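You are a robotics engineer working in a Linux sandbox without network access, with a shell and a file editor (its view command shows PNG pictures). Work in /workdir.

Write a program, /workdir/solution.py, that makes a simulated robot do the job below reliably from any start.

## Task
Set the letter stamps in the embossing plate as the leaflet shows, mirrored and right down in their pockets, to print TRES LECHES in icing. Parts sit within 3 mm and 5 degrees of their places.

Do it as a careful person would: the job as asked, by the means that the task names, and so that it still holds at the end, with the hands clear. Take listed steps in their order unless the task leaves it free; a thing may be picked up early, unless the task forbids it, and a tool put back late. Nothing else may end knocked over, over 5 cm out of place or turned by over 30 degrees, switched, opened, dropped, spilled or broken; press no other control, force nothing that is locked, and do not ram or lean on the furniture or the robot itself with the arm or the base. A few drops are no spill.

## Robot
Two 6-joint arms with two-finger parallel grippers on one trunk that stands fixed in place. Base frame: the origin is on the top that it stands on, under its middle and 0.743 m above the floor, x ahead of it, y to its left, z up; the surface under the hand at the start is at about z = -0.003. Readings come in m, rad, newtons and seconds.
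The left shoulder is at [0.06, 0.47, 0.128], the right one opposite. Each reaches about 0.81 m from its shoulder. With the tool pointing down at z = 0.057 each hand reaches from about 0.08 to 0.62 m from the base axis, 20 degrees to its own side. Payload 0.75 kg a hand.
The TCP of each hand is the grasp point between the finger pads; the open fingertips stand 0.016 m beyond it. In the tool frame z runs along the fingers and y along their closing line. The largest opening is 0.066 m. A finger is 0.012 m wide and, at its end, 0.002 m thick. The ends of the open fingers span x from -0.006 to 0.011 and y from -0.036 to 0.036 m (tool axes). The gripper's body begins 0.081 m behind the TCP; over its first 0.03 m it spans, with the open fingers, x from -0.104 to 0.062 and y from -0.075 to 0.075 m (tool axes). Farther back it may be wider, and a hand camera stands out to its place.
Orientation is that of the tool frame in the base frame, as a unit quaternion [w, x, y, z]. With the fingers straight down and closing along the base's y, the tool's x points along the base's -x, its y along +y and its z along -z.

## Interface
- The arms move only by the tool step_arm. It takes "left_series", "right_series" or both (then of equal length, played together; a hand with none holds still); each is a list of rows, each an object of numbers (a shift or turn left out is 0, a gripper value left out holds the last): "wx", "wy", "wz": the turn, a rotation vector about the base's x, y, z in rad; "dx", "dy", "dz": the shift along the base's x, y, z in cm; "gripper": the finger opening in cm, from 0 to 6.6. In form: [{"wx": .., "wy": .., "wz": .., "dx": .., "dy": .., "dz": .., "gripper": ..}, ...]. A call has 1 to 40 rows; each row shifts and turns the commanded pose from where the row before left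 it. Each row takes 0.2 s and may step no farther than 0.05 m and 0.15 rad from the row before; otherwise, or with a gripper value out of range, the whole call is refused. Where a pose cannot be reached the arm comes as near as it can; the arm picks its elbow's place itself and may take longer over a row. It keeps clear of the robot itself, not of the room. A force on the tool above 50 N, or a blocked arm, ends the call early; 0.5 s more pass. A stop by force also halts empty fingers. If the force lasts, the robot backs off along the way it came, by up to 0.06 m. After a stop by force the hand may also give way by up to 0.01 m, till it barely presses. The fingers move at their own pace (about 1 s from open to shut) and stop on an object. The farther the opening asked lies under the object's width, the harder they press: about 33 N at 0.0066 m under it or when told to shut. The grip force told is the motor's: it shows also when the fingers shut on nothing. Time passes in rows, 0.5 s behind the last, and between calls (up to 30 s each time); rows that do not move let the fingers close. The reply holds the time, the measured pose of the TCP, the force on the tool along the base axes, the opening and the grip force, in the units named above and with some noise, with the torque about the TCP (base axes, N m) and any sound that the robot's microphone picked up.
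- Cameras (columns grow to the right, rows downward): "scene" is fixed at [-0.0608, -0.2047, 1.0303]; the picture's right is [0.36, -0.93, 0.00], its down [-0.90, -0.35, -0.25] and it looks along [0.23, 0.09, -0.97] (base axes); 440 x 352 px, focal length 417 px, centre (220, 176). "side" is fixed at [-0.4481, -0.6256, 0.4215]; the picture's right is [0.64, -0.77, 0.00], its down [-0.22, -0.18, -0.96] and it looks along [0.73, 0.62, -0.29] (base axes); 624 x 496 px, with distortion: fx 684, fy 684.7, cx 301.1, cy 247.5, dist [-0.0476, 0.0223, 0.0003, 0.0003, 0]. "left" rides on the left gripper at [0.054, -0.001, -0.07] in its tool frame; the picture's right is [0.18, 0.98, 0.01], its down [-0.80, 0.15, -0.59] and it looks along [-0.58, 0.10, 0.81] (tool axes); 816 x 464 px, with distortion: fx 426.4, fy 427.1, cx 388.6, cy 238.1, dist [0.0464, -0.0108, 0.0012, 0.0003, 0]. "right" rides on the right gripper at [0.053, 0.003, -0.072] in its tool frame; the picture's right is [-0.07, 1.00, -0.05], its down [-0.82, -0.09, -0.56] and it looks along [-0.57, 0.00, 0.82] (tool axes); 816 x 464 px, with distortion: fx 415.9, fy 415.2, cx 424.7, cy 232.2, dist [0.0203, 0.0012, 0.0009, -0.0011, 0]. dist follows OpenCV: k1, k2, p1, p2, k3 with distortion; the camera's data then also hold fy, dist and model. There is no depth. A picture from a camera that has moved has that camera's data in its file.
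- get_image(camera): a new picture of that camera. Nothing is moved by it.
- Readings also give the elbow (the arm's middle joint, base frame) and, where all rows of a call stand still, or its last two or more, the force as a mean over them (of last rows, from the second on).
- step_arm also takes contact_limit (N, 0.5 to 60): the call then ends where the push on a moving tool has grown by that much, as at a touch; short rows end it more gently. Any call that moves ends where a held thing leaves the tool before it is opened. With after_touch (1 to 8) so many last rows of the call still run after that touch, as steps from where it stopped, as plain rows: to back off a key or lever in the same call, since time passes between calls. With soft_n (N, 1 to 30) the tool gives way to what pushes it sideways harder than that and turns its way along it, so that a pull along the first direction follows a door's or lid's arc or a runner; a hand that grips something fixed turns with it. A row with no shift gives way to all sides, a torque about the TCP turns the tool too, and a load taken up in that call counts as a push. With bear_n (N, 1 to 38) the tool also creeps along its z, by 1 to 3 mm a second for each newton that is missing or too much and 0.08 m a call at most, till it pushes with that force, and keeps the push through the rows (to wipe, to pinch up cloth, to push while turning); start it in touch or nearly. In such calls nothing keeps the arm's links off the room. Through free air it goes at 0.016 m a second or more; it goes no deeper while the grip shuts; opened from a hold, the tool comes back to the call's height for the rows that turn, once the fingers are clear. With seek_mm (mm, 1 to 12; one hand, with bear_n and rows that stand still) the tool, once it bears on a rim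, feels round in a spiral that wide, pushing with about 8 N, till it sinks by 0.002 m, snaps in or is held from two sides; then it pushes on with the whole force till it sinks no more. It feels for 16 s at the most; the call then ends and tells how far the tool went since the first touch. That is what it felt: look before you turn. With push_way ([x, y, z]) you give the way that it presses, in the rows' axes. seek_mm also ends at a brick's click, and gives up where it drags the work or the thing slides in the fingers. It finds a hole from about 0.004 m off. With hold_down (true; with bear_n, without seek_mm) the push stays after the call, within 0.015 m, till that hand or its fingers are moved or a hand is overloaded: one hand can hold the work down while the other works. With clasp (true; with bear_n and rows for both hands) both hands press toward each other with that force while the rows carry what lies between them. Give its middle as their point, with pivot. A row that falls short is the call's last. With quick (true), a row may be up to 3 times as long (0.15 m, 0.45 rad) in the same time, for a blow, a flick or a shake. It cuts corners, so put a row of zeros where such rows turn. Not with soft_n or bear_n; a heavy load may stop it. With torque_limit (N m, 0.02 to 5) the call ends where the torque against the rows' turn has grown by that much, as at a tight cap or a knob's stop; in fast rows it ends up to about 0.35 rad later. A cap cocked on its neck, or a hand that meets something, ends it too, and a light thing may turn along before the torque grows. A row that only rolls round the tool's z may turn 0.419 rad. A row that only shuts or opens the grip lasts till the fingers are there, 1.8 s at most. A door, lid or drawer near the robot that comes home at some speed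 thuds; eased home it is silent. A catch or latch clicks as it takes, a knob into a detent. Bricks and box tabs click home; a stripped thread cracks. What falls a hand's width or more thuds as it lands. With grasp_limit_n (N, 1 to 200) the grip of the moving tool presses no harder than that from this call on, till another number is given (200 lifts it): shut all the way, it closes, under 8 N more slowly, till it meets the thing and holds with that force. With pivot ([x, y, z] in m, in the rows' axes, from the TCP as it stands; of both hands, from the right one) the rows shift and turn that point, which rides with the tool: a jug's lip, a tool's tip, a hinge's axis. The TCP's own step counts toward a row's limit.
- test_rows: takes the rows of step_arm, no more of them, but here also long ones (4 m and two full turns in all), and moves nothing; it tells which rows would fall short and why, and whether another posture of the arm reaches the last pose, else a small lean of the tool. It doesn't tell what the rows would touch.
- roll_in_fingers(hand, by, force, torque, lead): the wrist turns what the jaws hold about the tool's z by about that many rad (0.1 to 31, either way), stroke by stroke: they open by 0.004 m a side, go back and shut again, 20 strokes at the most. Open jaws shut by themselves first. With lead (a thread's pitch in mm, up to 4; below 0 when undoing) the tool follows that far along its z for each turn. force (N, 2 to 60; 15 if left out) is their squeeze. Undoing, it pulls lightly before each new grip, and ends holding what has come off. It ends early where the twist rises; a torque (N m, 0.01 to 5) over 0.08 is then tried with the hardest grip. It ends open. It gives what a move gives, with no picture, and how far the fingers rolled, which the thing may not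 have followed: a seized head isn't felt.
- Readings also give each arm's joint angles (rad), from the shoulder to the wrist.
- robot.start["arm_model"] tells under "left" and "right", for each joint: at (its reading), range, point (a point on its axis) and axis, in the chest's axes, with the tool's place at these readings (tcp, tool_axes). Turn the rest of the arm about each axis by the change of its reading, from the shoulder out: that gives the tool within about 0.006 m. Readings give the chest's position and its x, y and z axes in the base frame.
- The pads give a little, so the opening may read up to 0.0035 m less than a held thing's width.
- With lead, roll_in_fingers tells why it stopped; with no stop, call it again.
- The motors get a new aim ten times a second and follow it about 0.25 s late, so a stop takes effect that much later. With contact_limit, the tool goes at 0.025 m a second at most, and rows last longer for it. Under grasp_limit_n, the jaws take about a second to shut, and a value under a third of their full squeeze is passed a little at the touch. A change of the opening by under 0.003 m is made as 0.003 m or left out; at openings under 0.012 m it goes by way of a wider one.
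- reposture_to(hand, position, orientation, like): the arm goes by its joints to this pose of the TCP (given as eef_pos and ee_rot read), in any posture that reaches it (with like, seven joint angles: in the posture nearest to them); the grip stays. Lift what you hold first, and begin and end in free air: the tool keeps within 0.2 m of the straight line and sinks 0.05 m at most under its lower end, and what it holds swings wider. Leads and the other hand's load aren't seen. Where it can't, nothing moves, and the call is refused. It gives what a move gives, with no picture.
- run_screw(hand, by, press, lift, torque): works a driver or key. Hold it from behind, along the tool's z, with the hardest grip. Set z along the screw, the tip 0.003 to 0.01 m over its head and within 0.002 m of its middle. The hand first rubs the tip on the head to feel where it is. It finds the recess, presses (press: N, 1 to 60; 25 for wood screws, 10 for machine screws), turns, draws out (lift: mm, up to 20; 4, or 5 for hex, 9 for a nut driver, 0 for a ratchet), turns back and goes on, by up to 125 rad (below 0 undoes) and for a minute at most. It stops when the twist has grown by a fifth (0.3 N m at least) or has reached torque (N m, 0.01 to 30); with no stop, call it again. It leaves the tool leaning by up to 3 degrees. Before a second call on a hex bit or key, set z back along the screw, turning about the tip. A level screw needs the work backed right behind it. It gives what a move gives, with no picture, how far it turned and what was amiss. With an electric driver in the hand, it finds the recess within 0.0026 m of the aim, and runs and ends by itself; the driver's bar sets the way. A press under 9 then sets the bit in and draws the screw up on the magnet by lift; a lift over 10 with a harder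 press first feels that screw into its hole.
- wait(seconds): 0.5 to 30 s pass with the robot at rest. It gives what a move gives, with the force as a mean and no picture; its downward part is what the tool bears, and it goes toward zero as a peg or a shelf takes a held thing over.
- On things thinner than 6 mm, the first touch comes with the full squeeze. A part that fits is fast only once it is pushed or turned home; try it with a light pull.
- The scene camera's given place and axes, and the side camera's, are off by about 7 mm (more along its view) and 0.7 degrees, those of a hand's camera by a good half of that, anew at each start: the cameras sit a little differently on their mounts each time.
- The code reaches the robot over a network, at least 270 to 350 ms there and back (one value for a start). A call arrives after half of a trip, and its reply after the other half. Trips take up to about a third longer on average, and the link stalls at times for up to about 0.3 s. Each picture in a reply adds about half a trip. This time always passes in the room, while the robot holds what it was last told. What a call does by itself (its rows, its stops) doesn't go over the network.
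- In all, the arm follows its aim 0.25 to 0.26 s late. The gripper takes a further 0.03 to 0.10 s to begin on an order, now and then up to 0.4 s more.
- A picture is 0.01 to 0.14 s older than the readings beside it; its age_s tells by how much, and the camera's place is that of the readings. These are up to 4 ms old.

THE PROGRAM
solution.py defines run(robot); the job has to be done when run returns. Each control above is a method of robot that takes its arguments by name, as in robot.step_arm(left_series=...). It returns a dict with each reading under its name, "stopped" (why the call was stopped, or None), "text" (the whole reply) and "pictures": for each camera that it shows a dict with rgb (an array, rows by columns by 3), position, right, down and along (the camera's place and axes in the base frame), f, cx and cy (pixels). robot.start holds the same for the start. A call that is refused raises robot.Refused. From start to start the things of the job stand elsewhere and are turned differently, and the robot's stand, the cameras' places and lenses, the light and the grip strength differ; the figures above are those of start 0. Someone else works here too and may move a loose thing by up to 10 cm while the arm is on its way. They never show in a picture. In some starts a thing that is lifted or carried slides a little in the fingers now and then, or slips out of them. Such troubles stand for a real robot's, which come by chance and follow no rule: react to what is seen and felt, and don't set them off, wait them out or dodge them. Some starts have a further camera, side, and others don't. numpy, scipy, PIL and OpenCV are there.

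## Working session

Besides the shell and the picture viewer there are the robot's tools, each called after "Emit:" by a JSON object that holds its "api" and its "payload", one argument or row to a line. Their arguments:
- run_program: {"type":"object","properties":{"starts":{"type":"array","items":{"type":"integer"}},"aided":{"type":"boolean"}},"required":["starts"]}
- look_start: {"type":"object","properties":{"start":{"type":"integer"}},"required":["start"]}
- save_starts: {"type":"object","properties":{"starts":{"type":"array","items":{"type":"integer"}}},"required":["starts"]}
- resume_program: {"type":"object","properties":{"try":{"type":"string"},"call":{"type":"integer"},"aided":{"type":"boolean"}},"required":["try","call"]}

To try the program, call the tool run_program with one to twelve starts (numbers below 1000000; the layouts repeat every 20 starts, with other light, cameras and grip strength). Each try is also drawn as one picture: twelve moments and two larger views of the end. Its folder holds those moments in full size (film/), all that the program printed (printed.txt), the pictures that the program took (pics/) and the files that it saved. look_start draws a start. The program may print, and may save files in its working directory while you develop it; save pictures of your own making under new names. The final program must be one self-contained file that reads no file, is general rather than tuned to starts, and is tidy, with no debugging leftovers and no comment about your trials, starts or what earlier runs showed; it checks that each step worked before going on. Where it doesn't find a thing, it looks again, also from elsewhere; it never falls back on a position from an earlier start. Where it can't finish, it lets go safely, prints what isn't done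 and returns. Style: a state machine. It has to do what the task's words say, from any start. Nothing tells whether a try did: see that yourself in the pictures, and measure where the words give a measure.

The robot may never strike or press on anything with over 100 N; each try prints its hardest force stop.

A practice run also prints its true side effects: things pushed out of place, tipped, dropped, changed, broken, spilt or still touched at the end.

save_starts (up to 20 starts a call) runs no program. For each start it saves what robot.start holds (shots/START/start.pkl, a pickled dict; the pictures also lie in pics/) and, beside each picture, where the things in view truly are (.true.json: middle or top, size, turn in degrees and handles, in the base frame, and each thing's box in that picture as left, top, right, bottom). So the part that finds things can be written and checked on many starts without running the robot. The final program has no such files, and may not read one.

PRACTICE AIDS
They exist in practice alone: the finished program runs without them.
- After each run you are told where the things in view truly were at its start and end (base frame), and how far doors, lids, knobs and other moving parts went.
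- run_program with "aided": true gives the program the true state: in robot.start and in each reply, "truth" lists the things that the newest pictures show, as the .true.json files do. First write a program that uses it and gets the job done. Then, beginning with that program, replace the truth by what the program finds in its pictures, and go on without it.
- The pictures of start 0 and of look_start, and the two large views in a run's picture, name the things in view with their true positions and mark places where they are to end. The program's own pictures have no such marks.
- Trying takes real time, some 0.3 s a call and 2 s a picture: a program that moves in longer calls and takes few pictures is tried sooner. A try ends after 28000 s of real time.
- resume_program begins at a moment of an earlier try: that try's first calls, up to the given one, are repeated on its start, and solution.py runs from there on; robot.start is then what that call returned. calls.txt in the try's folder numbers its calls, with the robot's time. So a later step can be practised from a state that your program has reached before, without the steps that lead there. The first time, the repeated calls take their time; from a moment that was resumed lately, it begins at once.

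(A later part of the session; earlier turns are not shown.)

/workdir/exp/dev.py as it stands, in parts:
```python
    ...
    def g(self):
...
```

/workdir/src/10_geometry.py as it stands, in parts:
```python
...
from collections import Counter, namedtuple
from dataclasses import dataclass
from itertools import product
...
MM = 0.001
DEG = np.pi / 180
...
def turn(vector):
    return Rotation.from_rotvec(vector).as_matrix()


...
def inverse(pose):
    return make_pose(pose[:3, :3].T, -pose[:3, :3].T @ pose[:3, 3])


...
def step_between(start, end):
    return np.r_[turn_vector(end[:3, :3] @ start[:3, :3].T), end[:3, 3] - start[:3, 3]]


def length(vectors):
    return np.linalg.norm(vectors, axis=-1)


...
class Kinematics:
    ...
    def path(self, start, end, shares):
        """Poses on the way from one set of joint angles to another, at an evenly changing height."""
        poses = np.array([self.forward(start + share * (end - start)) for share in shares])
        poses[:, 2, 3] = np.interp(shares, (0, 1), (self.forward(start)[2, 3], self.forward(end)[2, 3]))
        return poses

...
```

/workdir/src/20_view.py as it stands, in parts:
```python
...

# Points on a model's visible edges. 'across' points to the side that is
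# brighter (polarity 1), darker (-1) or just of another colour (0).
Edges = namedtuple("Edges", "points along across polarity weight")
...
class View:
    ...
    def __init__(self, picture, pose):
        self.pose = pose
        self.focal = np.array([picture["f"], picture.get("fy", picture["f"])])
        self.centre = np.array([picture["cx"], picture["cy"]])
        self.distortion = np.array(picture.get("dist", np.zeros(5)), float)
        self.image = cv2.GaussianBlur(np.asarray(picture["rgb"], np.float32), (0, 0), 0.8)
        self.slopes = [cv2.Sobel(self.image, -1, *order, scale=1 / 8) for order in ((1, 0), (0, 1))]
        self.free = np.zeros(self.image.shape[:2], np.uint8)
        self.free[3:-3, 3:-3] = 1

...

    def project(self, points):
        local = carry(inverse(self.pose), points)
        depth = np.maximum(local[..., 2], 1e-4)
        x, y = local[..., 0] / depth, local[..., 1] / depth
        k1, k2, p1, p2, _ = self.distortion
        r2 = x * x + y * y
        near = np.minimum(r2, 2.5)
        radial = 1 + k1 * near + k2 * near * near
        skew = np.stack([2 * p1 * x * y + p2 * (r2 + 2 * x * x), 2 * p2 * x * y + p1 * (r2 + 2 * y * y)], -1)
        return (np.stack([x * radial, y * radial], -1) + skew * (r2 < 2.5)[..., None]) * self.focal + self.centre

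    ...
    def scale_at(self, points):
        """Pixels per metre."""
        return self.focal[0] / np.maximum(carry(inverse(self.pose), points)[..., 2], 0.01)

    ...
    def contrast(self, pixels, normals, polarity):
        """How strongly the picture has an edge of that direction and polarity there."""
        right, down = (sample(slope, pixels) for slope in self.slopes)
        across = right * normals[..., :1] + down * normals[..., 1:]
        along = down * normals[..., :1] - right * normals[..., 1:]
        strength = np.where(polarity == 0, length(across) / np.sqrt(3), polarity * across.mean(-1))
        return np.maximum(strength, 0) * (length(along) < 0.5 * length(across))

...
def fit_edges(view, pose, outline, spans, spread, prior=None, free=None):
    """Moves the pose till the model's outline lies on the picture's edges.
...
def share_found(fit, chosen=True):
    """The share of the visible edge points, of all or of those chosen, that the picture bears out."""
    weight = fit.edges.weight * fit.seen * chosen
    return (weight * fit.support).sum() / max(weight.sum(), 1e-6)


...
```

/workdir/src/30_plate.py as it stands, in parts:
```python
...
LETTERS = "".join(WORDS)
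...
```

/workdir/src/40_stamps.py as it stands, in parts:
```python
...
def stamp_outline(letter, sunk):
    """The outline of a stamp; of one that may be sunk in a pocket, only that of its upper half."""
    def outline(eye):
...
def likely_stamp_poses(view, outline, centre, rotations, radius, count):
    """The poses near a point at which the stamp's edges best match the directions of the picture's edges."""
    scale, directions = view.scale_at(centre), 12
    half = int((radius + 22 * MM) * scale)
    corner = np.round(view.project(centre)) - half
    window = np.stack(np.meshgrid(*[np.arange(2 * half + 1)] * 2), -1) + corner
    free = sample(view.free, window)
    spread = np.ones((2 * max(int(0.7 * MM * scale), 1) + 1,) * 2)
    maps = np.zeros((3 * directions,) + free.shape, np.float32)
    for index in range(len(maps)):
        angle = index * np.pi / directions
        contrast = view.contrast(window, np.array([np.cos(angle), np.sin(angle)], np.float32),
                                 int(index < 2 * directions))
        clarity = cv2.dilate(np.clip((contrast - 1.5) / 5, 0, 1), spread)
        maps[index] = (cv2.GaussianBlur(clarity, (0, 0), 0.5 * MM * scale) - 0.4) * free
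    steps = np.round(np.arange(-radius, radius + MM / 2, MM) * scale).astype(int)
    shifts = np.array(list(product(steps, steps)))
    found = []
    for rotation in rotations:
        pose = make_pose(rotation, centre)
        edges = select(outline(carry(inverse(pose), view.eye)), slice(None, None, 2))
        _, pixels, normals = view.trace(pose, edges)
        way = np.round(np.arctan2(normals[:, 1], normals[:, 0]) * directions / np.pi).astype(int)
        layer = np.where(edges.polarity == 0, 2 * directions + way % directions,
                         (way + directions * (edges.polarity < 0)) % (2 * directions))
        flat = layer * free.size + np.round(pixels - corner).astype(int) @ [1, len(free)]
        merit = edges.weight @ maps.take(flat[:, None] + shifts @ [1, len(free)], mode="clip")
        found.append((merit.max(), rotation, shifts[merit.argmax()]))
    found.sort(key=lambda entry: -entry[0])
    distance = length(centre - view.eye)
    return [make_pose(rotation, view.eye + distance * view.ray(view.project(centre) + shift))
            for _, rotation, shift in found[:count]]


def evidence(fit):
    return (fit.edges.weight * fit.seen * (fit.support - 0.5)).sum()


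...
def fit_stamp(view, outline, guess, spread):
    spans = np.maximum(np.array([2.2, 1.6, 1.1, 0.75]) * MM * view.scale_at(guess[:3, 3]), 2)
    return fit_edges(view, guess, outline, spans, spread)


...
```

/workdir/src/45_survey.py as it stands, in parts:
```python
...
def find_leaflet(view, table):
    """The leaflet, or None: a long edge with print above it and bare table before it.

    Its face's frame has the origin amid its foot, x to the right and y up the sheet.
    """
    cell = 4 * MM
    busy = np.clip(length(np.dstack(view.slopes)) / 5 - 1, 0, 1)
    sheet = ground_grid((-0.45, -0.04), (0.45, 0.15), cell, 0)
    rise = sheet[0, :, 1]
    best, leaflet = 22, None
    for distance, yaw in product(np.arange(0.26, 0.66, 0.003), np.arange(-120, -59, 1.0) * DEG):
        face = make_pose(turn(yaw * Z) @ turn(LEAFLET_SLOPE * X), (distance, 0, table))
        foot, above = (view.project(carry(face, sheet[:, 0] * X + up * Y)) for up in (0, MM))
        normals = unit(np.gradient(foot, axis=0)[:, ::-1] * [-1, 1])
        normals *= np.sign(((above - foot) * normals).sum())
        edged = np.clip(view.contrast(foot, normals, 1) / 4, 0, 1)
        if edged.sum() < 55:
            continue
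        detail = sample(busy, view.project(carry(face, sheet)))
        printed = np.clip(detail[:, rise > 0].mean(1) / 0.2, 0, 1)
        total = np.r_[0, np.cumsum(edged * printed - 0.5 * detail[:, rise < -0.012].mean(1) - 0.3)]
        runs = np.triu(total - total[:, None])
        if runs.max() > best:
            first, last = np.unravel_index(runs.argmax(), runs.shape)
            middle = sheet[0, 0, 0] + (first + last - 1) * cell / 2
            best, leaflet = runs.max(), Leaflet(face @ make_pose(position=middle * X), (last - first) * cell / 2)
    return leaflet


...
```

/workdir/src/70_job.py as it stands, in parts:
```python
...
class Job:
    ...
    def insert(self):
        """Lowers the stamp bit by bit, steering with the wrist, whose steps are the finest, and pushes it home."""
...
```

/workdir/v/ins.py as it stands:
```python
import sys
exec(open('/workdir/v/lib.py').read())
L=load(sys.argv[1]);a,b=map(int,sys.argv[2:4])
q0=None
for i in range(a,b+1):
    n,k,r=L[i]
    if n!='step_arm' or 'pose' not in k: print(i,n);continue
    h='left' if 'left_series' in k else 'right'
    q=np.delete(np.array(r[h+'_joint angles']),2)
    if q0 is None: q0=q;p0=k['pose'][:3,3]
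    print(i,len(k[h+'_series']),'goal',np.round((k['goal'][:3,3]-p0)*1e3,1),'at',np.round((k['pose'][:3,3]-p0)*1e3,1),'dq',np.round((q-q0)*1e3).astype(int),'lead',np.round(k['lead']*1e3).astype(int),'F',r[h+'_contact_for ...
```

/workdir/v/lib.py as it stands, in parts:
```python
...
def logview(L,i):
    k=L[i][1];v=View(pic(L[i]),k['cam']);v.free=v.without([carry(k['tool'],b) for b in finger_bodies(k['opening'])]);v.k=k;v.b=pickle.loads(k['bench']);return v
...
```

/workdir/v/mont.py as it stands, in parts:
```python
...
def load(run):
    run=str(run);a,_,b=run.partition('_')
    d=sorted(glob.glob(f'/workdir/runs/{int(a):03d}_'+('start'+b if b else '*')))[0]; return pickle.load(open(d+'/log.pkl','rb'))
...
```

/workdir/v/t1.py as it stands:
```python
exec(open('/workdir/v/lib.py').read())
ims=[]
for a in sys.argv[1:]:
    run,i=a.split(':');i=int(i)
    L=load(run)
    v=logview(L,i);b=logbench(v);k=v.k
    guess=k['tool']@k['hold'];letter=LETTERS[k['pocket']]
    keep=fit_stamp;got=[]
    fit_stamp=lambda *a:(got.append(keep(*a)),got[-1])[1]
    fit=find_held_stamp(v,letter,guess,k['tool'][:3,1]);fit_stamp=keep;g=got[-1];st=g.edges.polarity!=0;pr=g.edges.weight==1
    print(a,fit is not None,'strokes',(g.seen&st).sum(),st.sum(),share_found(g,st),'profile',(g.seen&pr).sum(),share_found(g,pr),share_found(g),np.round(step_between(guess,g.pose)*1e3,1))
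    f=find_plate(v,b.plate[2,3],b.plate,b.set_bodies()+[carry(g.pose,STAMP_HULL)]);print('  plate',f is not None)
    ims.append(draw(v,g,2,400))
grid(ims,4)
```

View /workdir/v/m.png

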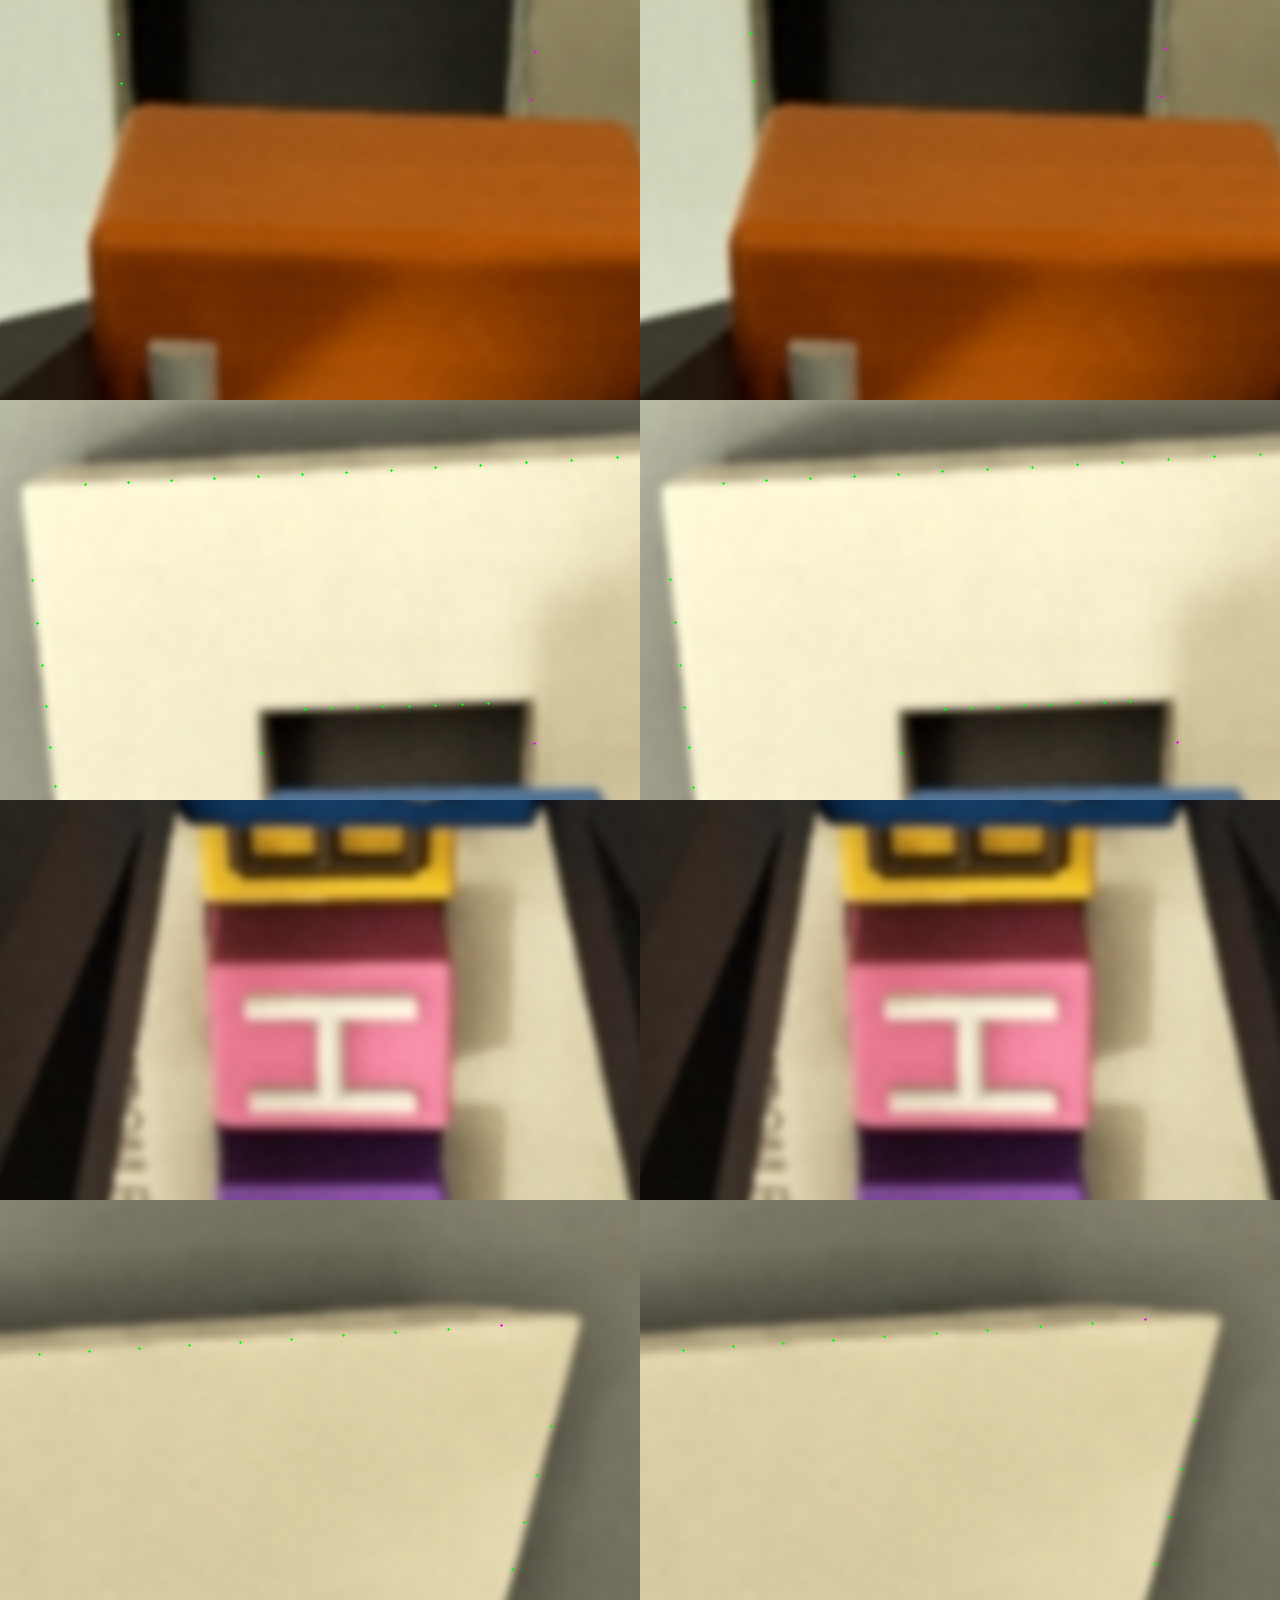

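```bash
cd /workdir && for s in 40 46 48 53 54 56 57; do grep -E "(insert|aim) .*try_again" runs/009_start$s/trace.txt | sed "s/^/$s /; s/cpu.*//" | cut -c1-520; done; grep -l test_rows runs/*/calls.txt; grep -A3 "seat 229" runs/009_start53/trace.txt | cut -c1-200
```

```text
40 [306-332] insert 27 (-2.2 0.6 -0.0) (1.1 1.6 10.4) (-0.2 -0.7 10.7) (-0.1 -1.3 10.7) (-0.1 -1.6 10.7) (-1.1 1.8 9.3) (0.1 -0.7 9.8) (0.1 -1.0 9.0) (0.0 -0.9 9.0) (-0.6 2.1 8.3) (0.3 2.1 8.2) (0.8 -1.0 9.3) (1.0 -1.5 8.8) (-1.5 0.9 8.9) (-0.5 0.7 9.0) (-0.1 -0.4 9.9) (0.3 -1.7 9.8) (-0.5 0.5 9.0) (0.9 -0.6 8.6) (0.9 -0.6 8.6) (-1.3 1.8 8.1) (0.2 -1.7 8.2) (-0.1 0.5 8.3) (-0.1 0.5 8.3) (-0.1 0.0 8.3) (-0.0 -0.3 8.3) (-0.0 -0.5 7.6) (0.1 -0.8 7.4) 
46 [156-183] insert 28 (-0.7 -0.5 0.9) (0.4 -0.4 10.6) (0.5 0.1 9.6) (0.8 -0.4 8.7) (0.6 -0.0 7.8) (-0.7 1.8 8.3) (-0.6 0.9 8.4) (1.1 -1.5 9.2) (-0.4 -1.3 8.0) (-0.2 -0.4 8.2) (-0.2 -0.4 8.2) (-0.2 -0.4 8.2) (0.3 -1.0 8.0) (-0.2 0.7 7.8) (-0.1 0.7 7.8) (-0.1 0.7 7.8) (0.5 -0.4 7.2) (0.5 -0.4 7.1) (0.5 -0.4 7.0) (0.5 -0.2 7.0) (-0.1 0.8 6.7) (-0.2 0.8 6.7) (-0.2 0.6 6.7) (-0.2 0.7 6.7) (-0.1 0.5 6.7) (0.4 -0.4 5.7) (0.2 -0.5 4.9) (0.2 -0.5 4.6) (0.2 -0.5 4.1) 
46 [193-208] insert 16 (-0.7 0.0 0.1) (-0.5 0.8 10.8) (-0.4 0.6 10.3) (-0.6 1.5 7.4) (0.6 -0.2 6.0) (0.5 -0.1 5.8) (0.5 -0.1 5.7) (0.5 0.0 5.6) (0.6 0.1 5.5) (0.5 0.1 5.5) (0.4 0.1 5.3) (0.2 0.1 5.2) (0.2 0.2 5.2) (0.2 0.2 5.2) (0.2 0.2 5.1) (0.2 0.2 5.1) (0.1 0.1 5.0) 
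46 [418-423] aim hold (-1.0 3.7 0.4)(0.4 0.5 0.7) w 0.0227 miss (4.2 0.3 0.0)(-0.9 -0.9 14.1) 
46 [427-432] aim hold (-0.9 3.5 0.4)(-0.2 0.4 0.6) w 0.0227 miss (4.8 0.1 0.2)(-0.5 -0.8 12.3) 
46 [436-441] aim hold (-1.1 3.5 0.4)(-0.2 0.3 1.1) w 0.0227 miss (4.7 -1.5 0.3)(-2.3 -1.5 8.7) 
48 [486-490] insert 5 (0.7 -0.6 0.0) (1.1 0.0 14.9) (1.1 0.0 13.7) (0.9 -0.4 12.1) (1.1 -0.2 11.4) (1.2 -0.3 9.9) 
48 [537-542] aim hold (-1.4 12.4 -0.3)(0.2 0.4 4.1) w 0.0229 miss (12.7 -0.7 1.3)(-0.5 0.0 10.8) 
48 [546-551] aim hold (-1.6 14.2 -0.5)(0.5 0.2 3.3) w 0.0229 miss (14.7 -0.9 1.1)(0.2 1.0 12.4) 
48 [555-560] aim hold (-1.6 14.3 -0.4)(0.6 0.6 3.3) w 0.0229 miss (15.3 -0.7 2.0)(-0.3 1.6 12.5) 
53 [141-153] insert 13 (-0.2 0.1 -0.0) (0.7 -1.0 14.0) (0.7 -0.9 10.4) (0.1 0.4 6.8) (-0.4 0.3 6.7) (-0.4 0.3 6.7) (-0.1 -0.4 7.1) (-0.1 -0.4 7.1) (0.0 -0.4 7.0) (0.1 -0.4 6.9) (0.2 -0.4 6.9) (0.2 -0.2 6.8) (0.4 -0.2 6.7) (0.5 -0.1 6.6) 
54 [333-338] insert 6 (-0.6 0.1 0.2) (0.5 -0.1 10.4) (0.9 -0.8 11.9) (1.5 -1.0 11.9) (0.2 -0.7 11.3) (0.6 -0.8 10.7) (0.6 -0.6 10.3) 
54 [519-527] insert 9 (0.7 -0.3 -0.4) (0.5 0.1 9.9) (0.5 0.3 9.8) (0.6 0.2 9.8) (1.0 -0.2 10.0) (1.3 -0.6 10.2) (-0.5 0.2 9.8) (-0.7 0.1 9.8) (0.1 0.2 10.0) (0.5 -0.0 10.0) 
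54 [537-555] insert 19 (-0.9 -0.2 -0.5) (-1.9 -0.2 14.9) (-0.9 -0.0 14.1) (0.2 -1.1 13.0) (0.8 -0.5 10.8) (1.2 -0.8 10.9) (0.7 0.0 8.9) (0.6 0.3 7.1) (0.6 0.2 7.0) (-0.1 0.9 6.3) (-0.2 0.4 6.5) (-0.1 0.0 6.8) (0.0 -0.3 6.8) (-0.2 -0.4 5.7) (-0.2 -0.5 5.2) (-0.0 -0.5 5.3) (-0.1 -0.5 5.3) (-0.0 -0.5 5.3) (-0.0 -0.5 5.3) (-0.0 -0.5 5.3) 
56 [335-353] insert 19 (-0.9 -0.9 -0.2) (-0.6 1.3 7.2) (0.7 0.6 7.3) (0.8 0.6 7.3) (0.3 0.3 7.3) (0.6 0.1 7.6) (-0.3 -0.2 7.9) (-0.0 -0.2 8.0) (0.3 -0.8 8.2) (0.4 -0.7 7.8) (0.6 0.3 7.3) (0.4 0.2 7.3) (0.4 0.2 7.3) (-0.3 0.9 5.8) (-0.2 0.8 5.8) (0.2 -1.3 7.3) (0.3 -0.4 6.3) (0.3 -0.3 6.1) (0.3 0.1 5.7) (0.3 0.2 5.6) 
56 [357-362] aim hold (-0.7 -2.1 -0.1)(-2.1 -1.1 -0.7) w 0.0228 miss (-4.4 3.7 -1.3)(0.1 0.2 6.2) 
56 [502-515] insert 14 (-0.8 -1.4 -0.4) (-1.0 2.2 9.2) (-0.0 0.6 10.0) (0.3 -0.6 9.5) (0.3 -0.6 9.5) (0.7 -1.4 9.3) (0.6 -1.1 8.7) (-0.6 0.5 7.5) (-0.1 0.3 7.7) (0.2 0.0 7.8) (0.1 -0.2 7.3) (0.1 -0.2 7.3) (0.1 -0.2 7.3) (0.2 -0.3 7.3) (0.5 -0.5 7.1) 
57 [98-103] insert 6 (-1.2 0.6 -0.1) (0.6 -0.8 12.7) (0.5 -0.7 11.6) (0.8 -1.5 11.8) (0.7 -0.0 10.5) (0.7 -0.0 10.5) (0.7 0.1 10.4) 
runs/003_start0/calls.txt
   seat 229 2 E False (4.0 0.5 0.1)(0.2 0.3 1.1) 0.90 0.93
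[225-229] release plate (309.7 -11.3 18.3) yaw -79 tilt 1 cpu 0 -> choose
[230-234] locate E (334.9 8.8 21.0) yaw -78 tilt 0 read True cpu 1 -> decide
[235-234] decide left cost 1.1/0.7 final True w 24 open 38 pitch 0 to (334.4 7.5 20.6) yaw -79 tilt 1 cpu 0 -> grasp
```

```bash
cd /workdir && OMP_NUM_THREADS=1 python3 v/t1.py 9_48:539 9_48:542 9_46:420 9_46:423 9_56:359 9_56:362; python3 - <<'E'
import sys;sys.path.insert(0,'/workdir/v')
from mont import *
L=load('3_0');n=0;seen=set()
for l in L:
    if l[0]=='test_rows':
        t=l[2]['text']
        if t[:25] not in seen: seen.add(t[:25]);print(list(l[2].keys()),l[2].get('stopped'),t[:600])
E
```

```text
9_48:539 True strokes 40 44 0.9631334960148153 profile 44 0.8572937103035304 0.8769279642332941 [  0.4   0.3 -15.7   0.3   1.4  -3. ]
  plate True
9_48:542 True strokes 42 44 0.8872523714789635 profile 38 0.9118313619187388 0.881797413911756 [215.3 -11.8  27.8   0.5  -0.3  -1. ]
  plate True
9_46:420 True strokes 42 44 0.9889630060235439 profile 40 0.9481616659195865 0.9638977758297979 [ -8.8 -14.7  -1.5   0.5  -0.   -0.3]
  plate True
9_46:423 True strokes 42 44 0.8973346055928754 profile 39 0.8181089535095833 0.8504668288287041 [74.9  7.6 -0.8  0.2 -0.9 -0.7]
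  plate True
9_56:359 True strokes 21 26 0.8770024007512012 profile 39 0.8935611877665443 0.8729182103039351 [68.9 -3.3 18.2  0.2  1.   0.6]
  plate True
9_56:362 True strokes 21 26 0.9705171495346939 profile 25 0.994115610746612 0.9862076157660222 [-82.2  62.5 -23.9  -0.4  -0.4  -1.2]
  plate TrueTraceback (most recent call last):
  File "<stdin>", line 3, in <module>
  File "/workdir/v/mont.py", line 4, in load
    d=sorted(glob.glob(f'/workdir/runs/{int(a):03d}_'+('start'+b if b else '*')))[0]; return pickle.load(open(d+'/log.pkl','rb'))
                                                                                                         ~~~~^^^^^^^^^^^^^^^^^^^
FileNotFoundError: [Errno 2] No such file or directory: '/workdir/runs/003_start0/log.pkl'
```

View /workdir/v/m.png

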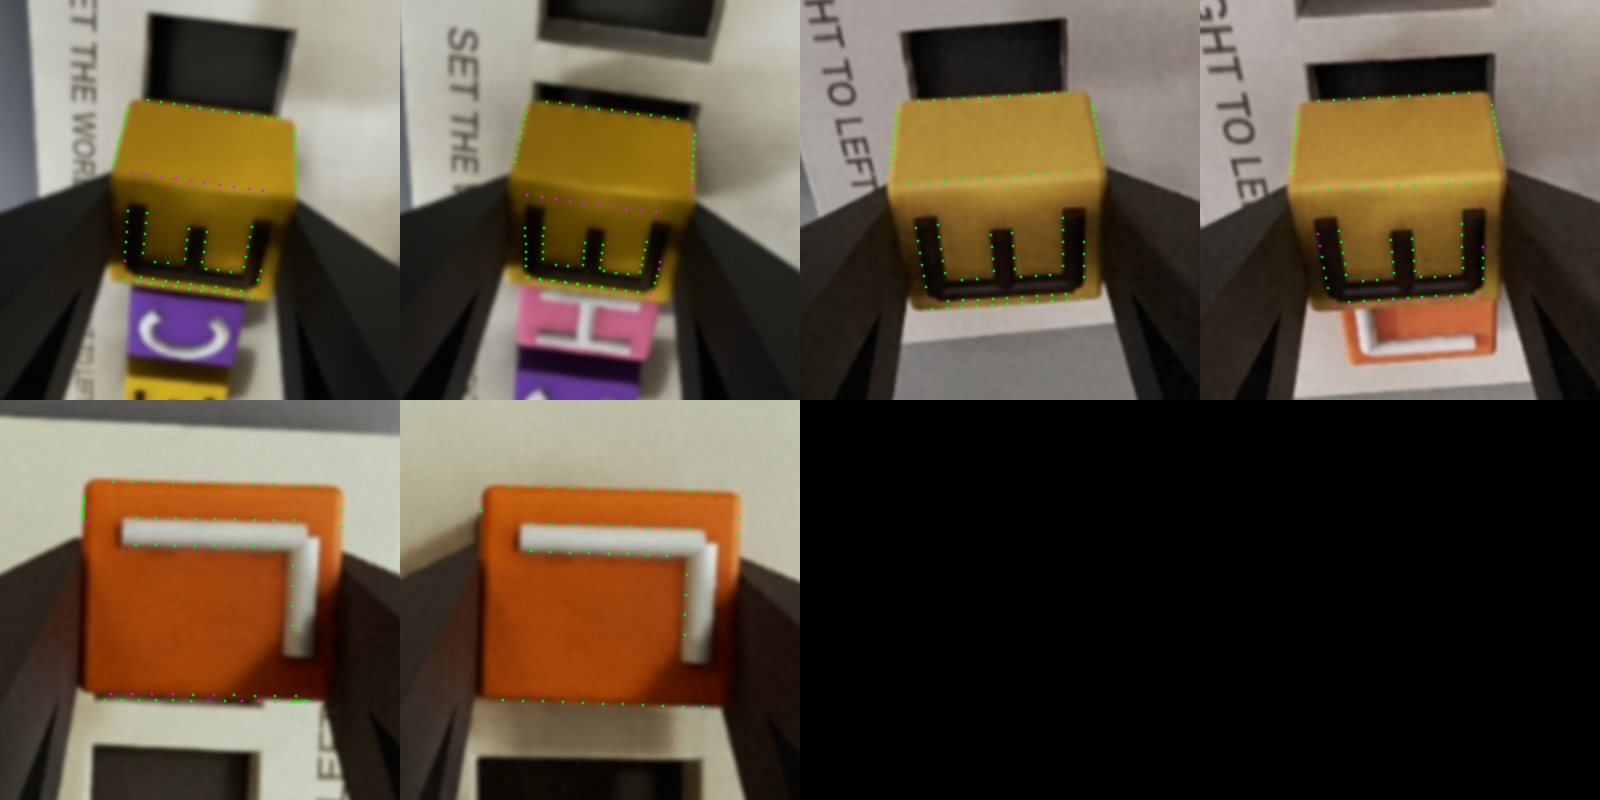

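```bash
cd /workdir && cat > v/ed.py <<'E'
def sub(f,a,b):
    f='/workdir/'+f;s=open(f).read();assert s.count(a)==1,(f,a,s.count(a));open(f,'w').write(s.replace(a,b))
def between(f,a,b,new):
    f='/workdir/'+f;s=open(f).read();i=s.index(a);j=s.index(b,i+1) if b else len(s);open(f,'w').write(s[:i]+new+s[j:])
E
python3 - <<'E'
exec(open('/workdir/v/ed.py').read())
sub('src/20_view.py','''# Points on a model's visible edges. 'across' points to the side that is
# brighter (polarity 1), darker (-1) or just of another colour (0).''','''# Points on a model's visible edges. 'across' points to the side that is
# brighter (polarity 1), less white (-1) or just of another colour (0).''')
sub('src/20_view.py','''        self.slopes = [cv2.Sobel(self.image, -1, *order, scale=1 / 8) for order in ((1, 0), (0, 1))]
''','''        colour_and_whiteness = np.dstack([self.image, self.image.min(-1)])
        self.slopes = [cv2.Sobel(colour_and_whiteness, -1, *order, scale=1 / 8) for order in ((1, 0), (0, 1))]
''')
sub('src/20_view.py','''        strength = np.where(polarity == 0, length(across) / np.sqrt(3), polarity * across.mean(-1))
''','''        strength = np.where(polarity == 0, length(across) / 2, np.where(polarity > 0, across[..., :3].mean(-1),
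                                                                        -across[..., 3]))
''')
sub('src/20_view.py','''    def project(self, points):''','''    def relative_to(self, frame):
        view = copy(self)
        view.pose = inverse(frame) @ self.pose
        return view

    def project(self, points):''')
sub('src/10_geometry.py','from dataclasses','from copy import copy\nfrom dataclasses')
sub('src/40_stamps.py','''    for index in range(len(maps)):
        angle = index * np.pi / directions
        contrast = view.contrast(window, np.array([np.cos(angle), np.sin(angle)], np.float32),
                                 int(index < 2 * directions))
''','''    stroke_polarity = outline(Z).polarity[-1]
    for index in range(len(maps)):
        angle = index * np.pi / directions
        contrast = view.contrast(window, np.array([np.cos(angle), np.sin(angle)], np.float32),
                                 stroke_polarity * (index < 2 * directions))
''')
sub('src/40_stamps.py','''        layer = np.where(edges.polarity == 0, 2 * directions + way % directions,
                         (way + directions * (edges.polarity < 0)) % (2 * directions))
''','''        layer = np.where(edges.polarity == 0, 2 * directions + way % directions, way % (2 * directions))
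''')
sub('src/45_survey.py','length(np.dstack(view.slopes)) / 5 - 1','length(np.dstack(view.slopes)) / 5.8 - 1')
E
cat > v/t4.py <<'E'
exec(open('/workdir/v/lib.py').read())
TIGHT=np.array([.5*DEG,.4*DEG,.5*DEG,1*MM,.4*MM,1*MM]);LOOSE=np.array([.5*DEG,8*DEG,.5*DEG,4*MM,.4*MM,4*MM])
R=[]
for run in sys.argv[1:]:
    L=load(run);h0=None
    for i,l in enumerate(L):
        k=l[1]
        if 'cam' not in k: continue
        if k['hold'] is None: h0=None;continue
        if h0 is None: h0=k['hold']
        v=logview(L,i).relative_to(k['tool']);letter=LETTERS[k['pocket']];o=stamp_outline(letter,False)
        t=fit_stamp(v,o,h0,TIGHT)
        gs=likely_stamp_poses(v,o,h0[:3,3],[turn(s*Y)@h0[:3,:3] for s in np.arange(-30,31,5)*DEG],9*MM,5)
        lo=max((fit_edges(v,g,o,np.maximum(np.array([2.2, 1.6, 1.1, 0.75]) * MM * v.scale_at(g[:3, 3]), 2),LOOSE,h0) for g in gs+[t.pose]),key=evidence)
        st=t.edges.polarity!=0
        a,b=step_between(h0,t.pose)/np.r_[[DEG]*3,[MM]*3],step_between(h0,lo.pose)/np.r_[[DEG]*3,[MM]*3]
        R.append([*a,*b,share_found(t),share_found(t,st),evidence(lo)-evidence(t)])
        if R[-1][-1]>2.5 or share_found(t)<.8 or share_found(t,st)<.7: print(run,i,letter,np.round(a,1),np.round(b,1),np.round(R[-1][-3:],2))
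R=np.array(R);print(len(R));print(np.round(np.percentile(R,[2,16,50,84,98],axis=0),2))
E
OMP_NUM_THREADS=1 python3 v/t4.py 8_1 8_4 9_40 9_46 9_48 9_53 9_54 9_56 9_57
```

```text
8_1 335 C [ 0.2 -0.3  0.  -0.4  0.5 -1.5] [ 0.1 -0.9  0.1 -0.2  0.5 -1.9] [0.82 0.8  2.96]
9_40 305 L [ 0.2  0.3 -0.2  1.2 -0.4 -2.8] [ 0.4 -0.3 -0.1 -0.5  0.3 -0.6] [0.84 0.67 7.43]
9_46 155 R [ 0.4  0.1 -0.1  0.2  0.3 -0.7] [ 0.4  0.2 -0.1  0.2  0.3 -0.7] [ 0.77  0.63 -0.29]
9_46 189 R [ 0.1  0.1  0.3 -0.6  0.7  0.7] [ 0.1  0.4  0.4 -0.6  0.7  0.8] [0.8  0.66 0.06]
9_46 192 R [ 0.  -0.   0.3 -0.7  0.7  0.9] [ 0.   0.7  0.4 -0.8  0.7  1.2] [0.8  0.8  0.03]
9_46 566 H [-0.1  0.1 -0.   0.   0.5 -0.7] [ -0.  -11.9  -0.   -4.1   0.2   2.8] [0.88 0.94 4.9 ]
9_48 188 E [-0.3 -0.   0.3 -2.2  0.7  2.9] [-0.7 -0.2  0.3 -1.7  0.6 -1. ] [ 0.62  0.59 23.02]
9_48 191 E [ 0.2 -0.   0.1 -1.2  0.3  1.5] [-0.4 -0.5  0.3 -1.5  0.6 -1.4] [ 0.62  0.61 20.19]
9_48 391 E [ 0.1  0.1  0.1  0.6  0.4 -1.4] [ 0.1  1.7  0.1  0.8  0.4 -1.3] [0.85 0.99 3.27]
9_48 482 H [-0.1 -0.2  0.2 -1.3  0.5  0.2] [-0.8 -4.6  0.4 -1.5  0.7 -0.6] [ 0.58  0.81 23.6 ]
9_48 485 H [ 0.1 -0.2  0.3 -0.8  0.3 -0.3] [-0.6 -4.7  0.2 -1.4  0.7 -0.8] [ 0.56  0.91 25.27]
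9_48 496 H [ 0.1 -0.2 -0.  -1.3  0.5 -0.3] [-0.7 -4.7  0.3 -1.4  0.7 -0.8] [ 0.59  0.55 23.46]
9_48 499 H [-0.  -0.1  0.3 -0.4  0.1 -0.9] [-0.6 -4.6  0.3 -1.5  0.6 -0.6] [ 0.5   0.92 28.85]
9_48 539 E [-0.  -0.   0.1  1.3  0.4  1.2] [-0.1  1.2  0.2  1.9  0.4  2.9] [ 0.6   0.5  18.57]
9_48 542 E [-0.1 -0.   0.2  1.3  0.5  0.8] [-0.1  4.5  0.3  1.7  0.4  3.5] [ 0.55  0.62 22.07]
9_48 548 E [-0.1  0.   0.2  0.4  0.4 -2.2] [-0.1 -1.1  0.1  1.7  0.4  2.9] [ 0.4   0.22 32.06]
9_48 557 E [ 0.1  0.   0.   0.6  0.5 -1.1] [-0.1 -0.4  0.2  1.8  0.4  2.8] [ 0.36  0.3  37.97]
9_48 560 E [-0.1 -0.   0.1  1.1  0.5  0.7] [-0.1  4.8  0.2  1.6  0.4  3.7] [ 0.54  0.6  23.68]
9_53 334 L [ 0.2 -0.1  0.  -0.2  0.6  0.7] [ 0.2  3.7  0.1 -0.4  0.6  1.3] [0.78 0.54 2.29]
9_54 478 H [ 0.2 -0.  -0.3 -0.1 -0.4  2.1] [ 0.4 -0.2 -0.3 -0.3 -0.4 -4. ] [ 0.58  0.51 18.34]
9_54 515 E [-0.2  0.   0.  -0.4 -0.2  0.3] [-0.2  3.7  0.1 -1.5 -0.2  1.1] [0.85 0.79 4.09]
9_54 518 E [-0.4  0.   0.2 -0.7 -0.2 -0. ] [-0.3  5.2  0.2 -1.1 -0.2  0.8] [0.88 0.98 2.66]
9_54 533 E [-0.2 -0.   0.1 -0.8 -0.2  0.1] [-0.2  5.7  0.1 -1.3 -0.2  1.1] [0.86 0.96 3.35]
9_54 561 E [-0.2 -0.   0.1 -0.9 -0.2  0.1] [-0.2  6.9  0.1 -1.4 -0.2  1.1] [0.87 0.96 2.96]
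9_54 564 E [-0.3 -0.   0.1 -0.7 -0.2 -0.1] [-0.2  6.4  0.1 -1.2 -0.2  0.9] [0.87 0.96 3.4 ]
9_56 501 H [ 0.  -0.   0.6 -0.8  0.3 -0.6] [ 0.  -0.1  0.6 -0.8  0.3 -0.7] [0.74 0.82 0.59]
9_56 524 H [-0.1 -0.1  0.5 -0.9  0.4 -0.4] [-0.1 -0.1  0.5 -0.9  0.4 -0.5] [ 0.75  0.83 -0.45]
9_57 94 T [ 0.1 -0.   0.   2.5  0.4 -0.8] [ 0.1 -1.9 -0.1  0.5  0.2  4.5] [ 0.49  0.35 27.48]
9_57 97 T [ 0.1  0.  -0.  -1.5  0.2 -0.9] [ 0.2 -1.3 -0.1  0.6  0.1  4.4] [ 0.33  0.15 33.58]
9_57 109 T [ 0.1 -0.   0.   2.1  0.4  0.4] [ 0.1 -1.9 -0.2  0.5  0.2  4.5] [ 0.46  0.41 28.87]
9_57 112 T [ 0.2  0.  -0.2 -1.4  0.1 -0.8] [ 0.2 -1.3 -0.   0.6  0.2  4.4] [ 0.32  0.13 34.09]
9_57 300 L [ 0.  -0.1  0.   0.2  0.2 -0.4] [ 0.1  5.8 -0.1  0.2  0.2  0.5] [0.72 0.62 0.21]
227
[[-0.38 -0.23 -0.23 -1.59 -0.31 -2.21 -0.54 -4.64 -0.23 -1.58 -0.31 -2.56  0.48  0.38 -1.14]
 [-0.21 -0.08 -0.04 -0.74 -0.1  -1.03 -0.22 -0.53 -0.04 -0.84 -0.1  -1.2   0.85  0.82 -0.18]
 [-0.04  0.02  0.11 -0.19  0.34 -0.34 -0.05  0.14  0.13 -0.2   0.34 -0.34  0.92  0.93  0.15]
 [ 0.13  0.14  0.33  0.26  0.54  0.63  0.14  0.76  0.31  0.26  0.55  0.99  0.95  0.98  0.98]
 [ 0.41  0.26  0.48  1.21  0.67  2.14  0.43  5.74  0.47  1.65  0.67  3.6   0.97  0.99 28.86]]
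```

```bash
cd /workdir && ls runs/003_start0; grep -n -i "test_rows" runs/003_start0/solution.py | head; grep -i -m6 "row" runs/003_start0/printed.txt | cut -c1-500; grep -h SHORT runs/009_*/trace.txt | sed 's/[0-9.]\+/N/g' | cut -c1-200 | sort | uniq -c | sort -rn | head -8; grep -c SHORT runs/009_*/trace.txt
```

```text
calls.txt
film
film.png
pics
printed.txt
solution.py
13:    r=robot.test_rows(left_series=[{'dx':100}]); print(r)
14:    r=robot.test_rows(left_series=[{'dx':1}]); print(r)
{'stopped': None, 'text': 'left hand would fall short: row 1 (row 1: joint 5 at its end (1 is at the shoulder); short by 0.991 m and 0.0 rad; no clear posture reaches the last pose from here)', 'left hand would fall short': 'row 1 (row 1: joint 5 at its end (1 is at the shoulder); short by 0.991 m and 0.0 rad; no clear posture reaches the last pose from here)', 'truth': [{'name': 'embossing plate', 'centre': [0.223, 0.034, 0.007], 'size': [0.196, 0.12, 0.019], 'yaw': -87.0, 'tilt': 0, 'foot_top_
{'stopped': None, 'text': 'every row is in reach', 'every row is in reach': '', 'truth': [{'name': 'embossing plate', 'centre': [0.223, 0.034, 0.007], 'size': [0.196, 0.12, 0.019], 'yaw': -87.0, 'tilt': 0, 'foot_top_z': [-0.003, 0.016]}, {'name': 'letter t stamp', 'centre': [0.24, 0.236, 0.015], 'size': [0.02, 0.024, 0.02], 'yaw': 53.0, 'tilt': 0, 'foot_top_z': [0.006, 0.025]}, {'name': 'letter r stamp', 'centre': [0.249, -0.244, 0.016], 'size': [0.02, 0.024, 0.02], 'yaw': 23.0, 'tilt': 0, 'foot
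      5    SHORT ["right hand out of reach, approached as far as the arm can: row N (row N: the arm would meet the robot's body; short by N m and N rad)"]
runs/009_start40/trace.txt:5
runs/009_start46/trace.txt:0
runs/009_start47/trace.txt:0
runs/009_start48/trace.txt:0
runs/009_start53/trace.txt:0
runs/009_start54/trace.txt:0
runs/009_start56/trace.txt:0
runs/009_start57/trace.txt:0
```

```bash
cd /workdir && sed -n 2,6p runs/009_start46/trace.txt | cut -c1-600;  sed -n 2p runs/009_start47/trace.txt | cut -c1-600; grep -B3 -A6 "273-277" runs/009_start48/trace.txt | cut -c1-420; grep -B3 -A3 "304-306" runs/009_start57/trace.txt | cut -c1-200; OMP_NUM_THREADS=1 python3 v/ins.py 9_57 301 307
```

```text
[6-72] calibrate (292.1 17.9 12.5) yaw -86 tilt 0 H3.1(427.3 -134.8) S2.8(365.0 209.5) S2.8(300.5 -243.5) C2.7(335.0 235.0) H2.2(240.5 -174.5) A2.2(270.5 -174.5) E2.2(337.3 348.2) E2.1(212.0 -273.5) T1.8(285.5 448.7) R1.7(134.0 144.2) E0.7L0.7(373.3 -324.5) P0.8T0.3(237.5 200.5) S1.0(192.5 497.5) S0.9(191.0 400.0) S0.8(-37.0 337.0) S0.4(77.0 -33.5) S0.4(138.5 -35.0) S0.4(-11.5 -54.5) S0.4(-22.0 619.0) S0.4(-2.5 131.5) S0.4(252.5 394.0) S0.4(-38.5 158.5) S0.4(197.0 619.0) S0.4(65.0 595.0) S0.4(-26.5 299.5) S0.4(270.5 490.0) S0.3(0.5 331.0) S0.3(246.5 434.5) S0.3(143.0 23.5) S0.3(189.5 428.5) S0
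[73-76] locate  cpu 5 -> choose
[77-79] locate  cpu 1 -> choose
[80-83] locate T (431.6 -134.8 0.8) yaw -157 tilt 0 read True cpu 0 -> decide
[84-83] decide right cost 0.4/0.2 final True w 24 open 38 pitch 10 to (322.6 -20.7 14.5) yaw -86 tilt 0 cpu 0 -> grasp
[6-72] calibrate (244.2 47.1 10.4) yaw -94 tilt 0 T2.8L0.4(225.5 -153.5) S2.7(197.0 -218.0) E2.2(281.0 -373.3) S2.2(347.0 238.0) A2.1(134.0 -146.0) H1.2P0.3T0.5(93.5 -165.5) C1.7(290.0 265.0) E1.7(222.5 379.0) R1.3(209.0 266.5) E1.1(106.3 -341.8) P1.0(176.0 214.0) L0.4(104.0 277.0) E0.3(221.0 200.5) P0.3(219.5 253.0) P0.3(206.0 -240.5) spots 843 cpu 11 -> choose
[262-266] release plate (354.6 -46.1 18.3) yaw -88 tilt 0 cpu 0 -> choose
[267-272] locate L (391.5 -322.3 15.1) yaw -87 tilt 0 read True cpu 1 -> decide
[273-272] decide right cost 0.0/0.0 final True w 24 open 38 pitch 0 to (328.8 -114.5 20.5) yaw -88 tilt 0 cpu 0 -> grasp
[273-277] grasp SETBACK stamp L was not where it had been seen
[278-279] recover  cpu 0 -> choose
[280-282] locate  cpu 0 -> choose
[283-286] locate  cpu 1 -> choose
[287-329] survey (354.9 -45.3 16.6) yaw -88 tilt 0 S2.3(302.0 338.5) E2.2(273.5 289.0) E2.2(318.5 262.7) C2.2(321.5 -230.0) L1.5P0.5(306.5 -290.0) A1.8(245.0 -230.8) H0.5T1.0(209.0 -327.5) P1.3(262.3 202.0) S0.5(162.5 -396.5) P0.3(324.5 248.5) spots 1592 cpu 4 -> choose
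[330-332] locate L (304.0 -292.7 15.5) yaw -87 tilt 0 read True cpu 1 -> decide
[333-332] decide right cost 0.0/0.0 final True w 24 open 38 pitch 0 to (329.0 -113.6 18.5) yaw -88 tilt 0 cpu 0 -> grasp
[283-296] grasp hold (-0.1 0.2 0.2)(-0.5 0.0 0.6) w 0.0227 cpu 0 -> carry_over
[298-300] aim SETBACK stamp L could not be measured against the plate
[301-302] recover  cpu 0 -> carry_over
[304-306] put_down SETBACK something lay where a stamp was to be put down
[307-308] recover  cpu 0 -> carry_over
[310-319] put_down  cpu 0 -> choose
[320-323] locate L (170.1 -71.4 0.6) yaw -119 tilt 0 read True cpu 1 -> decide
301 6 goal [ 0.9 -2.9  9. ] at [0. 0. 0.] dq [0 0 0 0 0 0] lead [ -2  -6 -27   5  13  -4] F [-3.5, 10.6, -3.5]
302 7 goal [ 0.9 -2.9 17.5] at [ 0.9 -3.9 11.6] dq [  0   0 -34  -4  26   9] lead [ -3 -21 -17   8  10  -4] F [1.5, -7.1, -1.2]
303 4 goal [-61.   21.8  18.2] at [-61.2  17.9  16.3] dq [107 -49  -8 -96 201 131] lead [ -1 -37   6   8   5  -8] F [4.3, -16.9, -2.8]
304 7 goal [-61.   21.8   0.1] at [-61.3  19.6   5.1] dq [107 -49  30 -98 160 131] lead [ -1 -22   2   5  -4  -1] F [3.0, -15.8, 0.1]
305 7 goal [-61.   21.8 -13.9] at [-61.3  21.1  -8.6] dq [107 -49  76 -96 103 126] lead [  2 -10  -5  -3   4   4] F [2.3, -10.4, 1.6]
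306 8 goal [-61.   21.8 -31.9] at [-62.   21.7 -24.2] dq [103 -33 103 -77  61 108] lead [  1   9 -17   8  12  -3] F [-0.2, -2.5, 4.7]
307 8 goal [-62.   21.7  -3. ] at [-63.4  25.2 -17.4] dq [102 -40  88 -70 106 105] lead [  0 -28 -17   8   8 -10] F [0.3, -2.7, -6.3]
```

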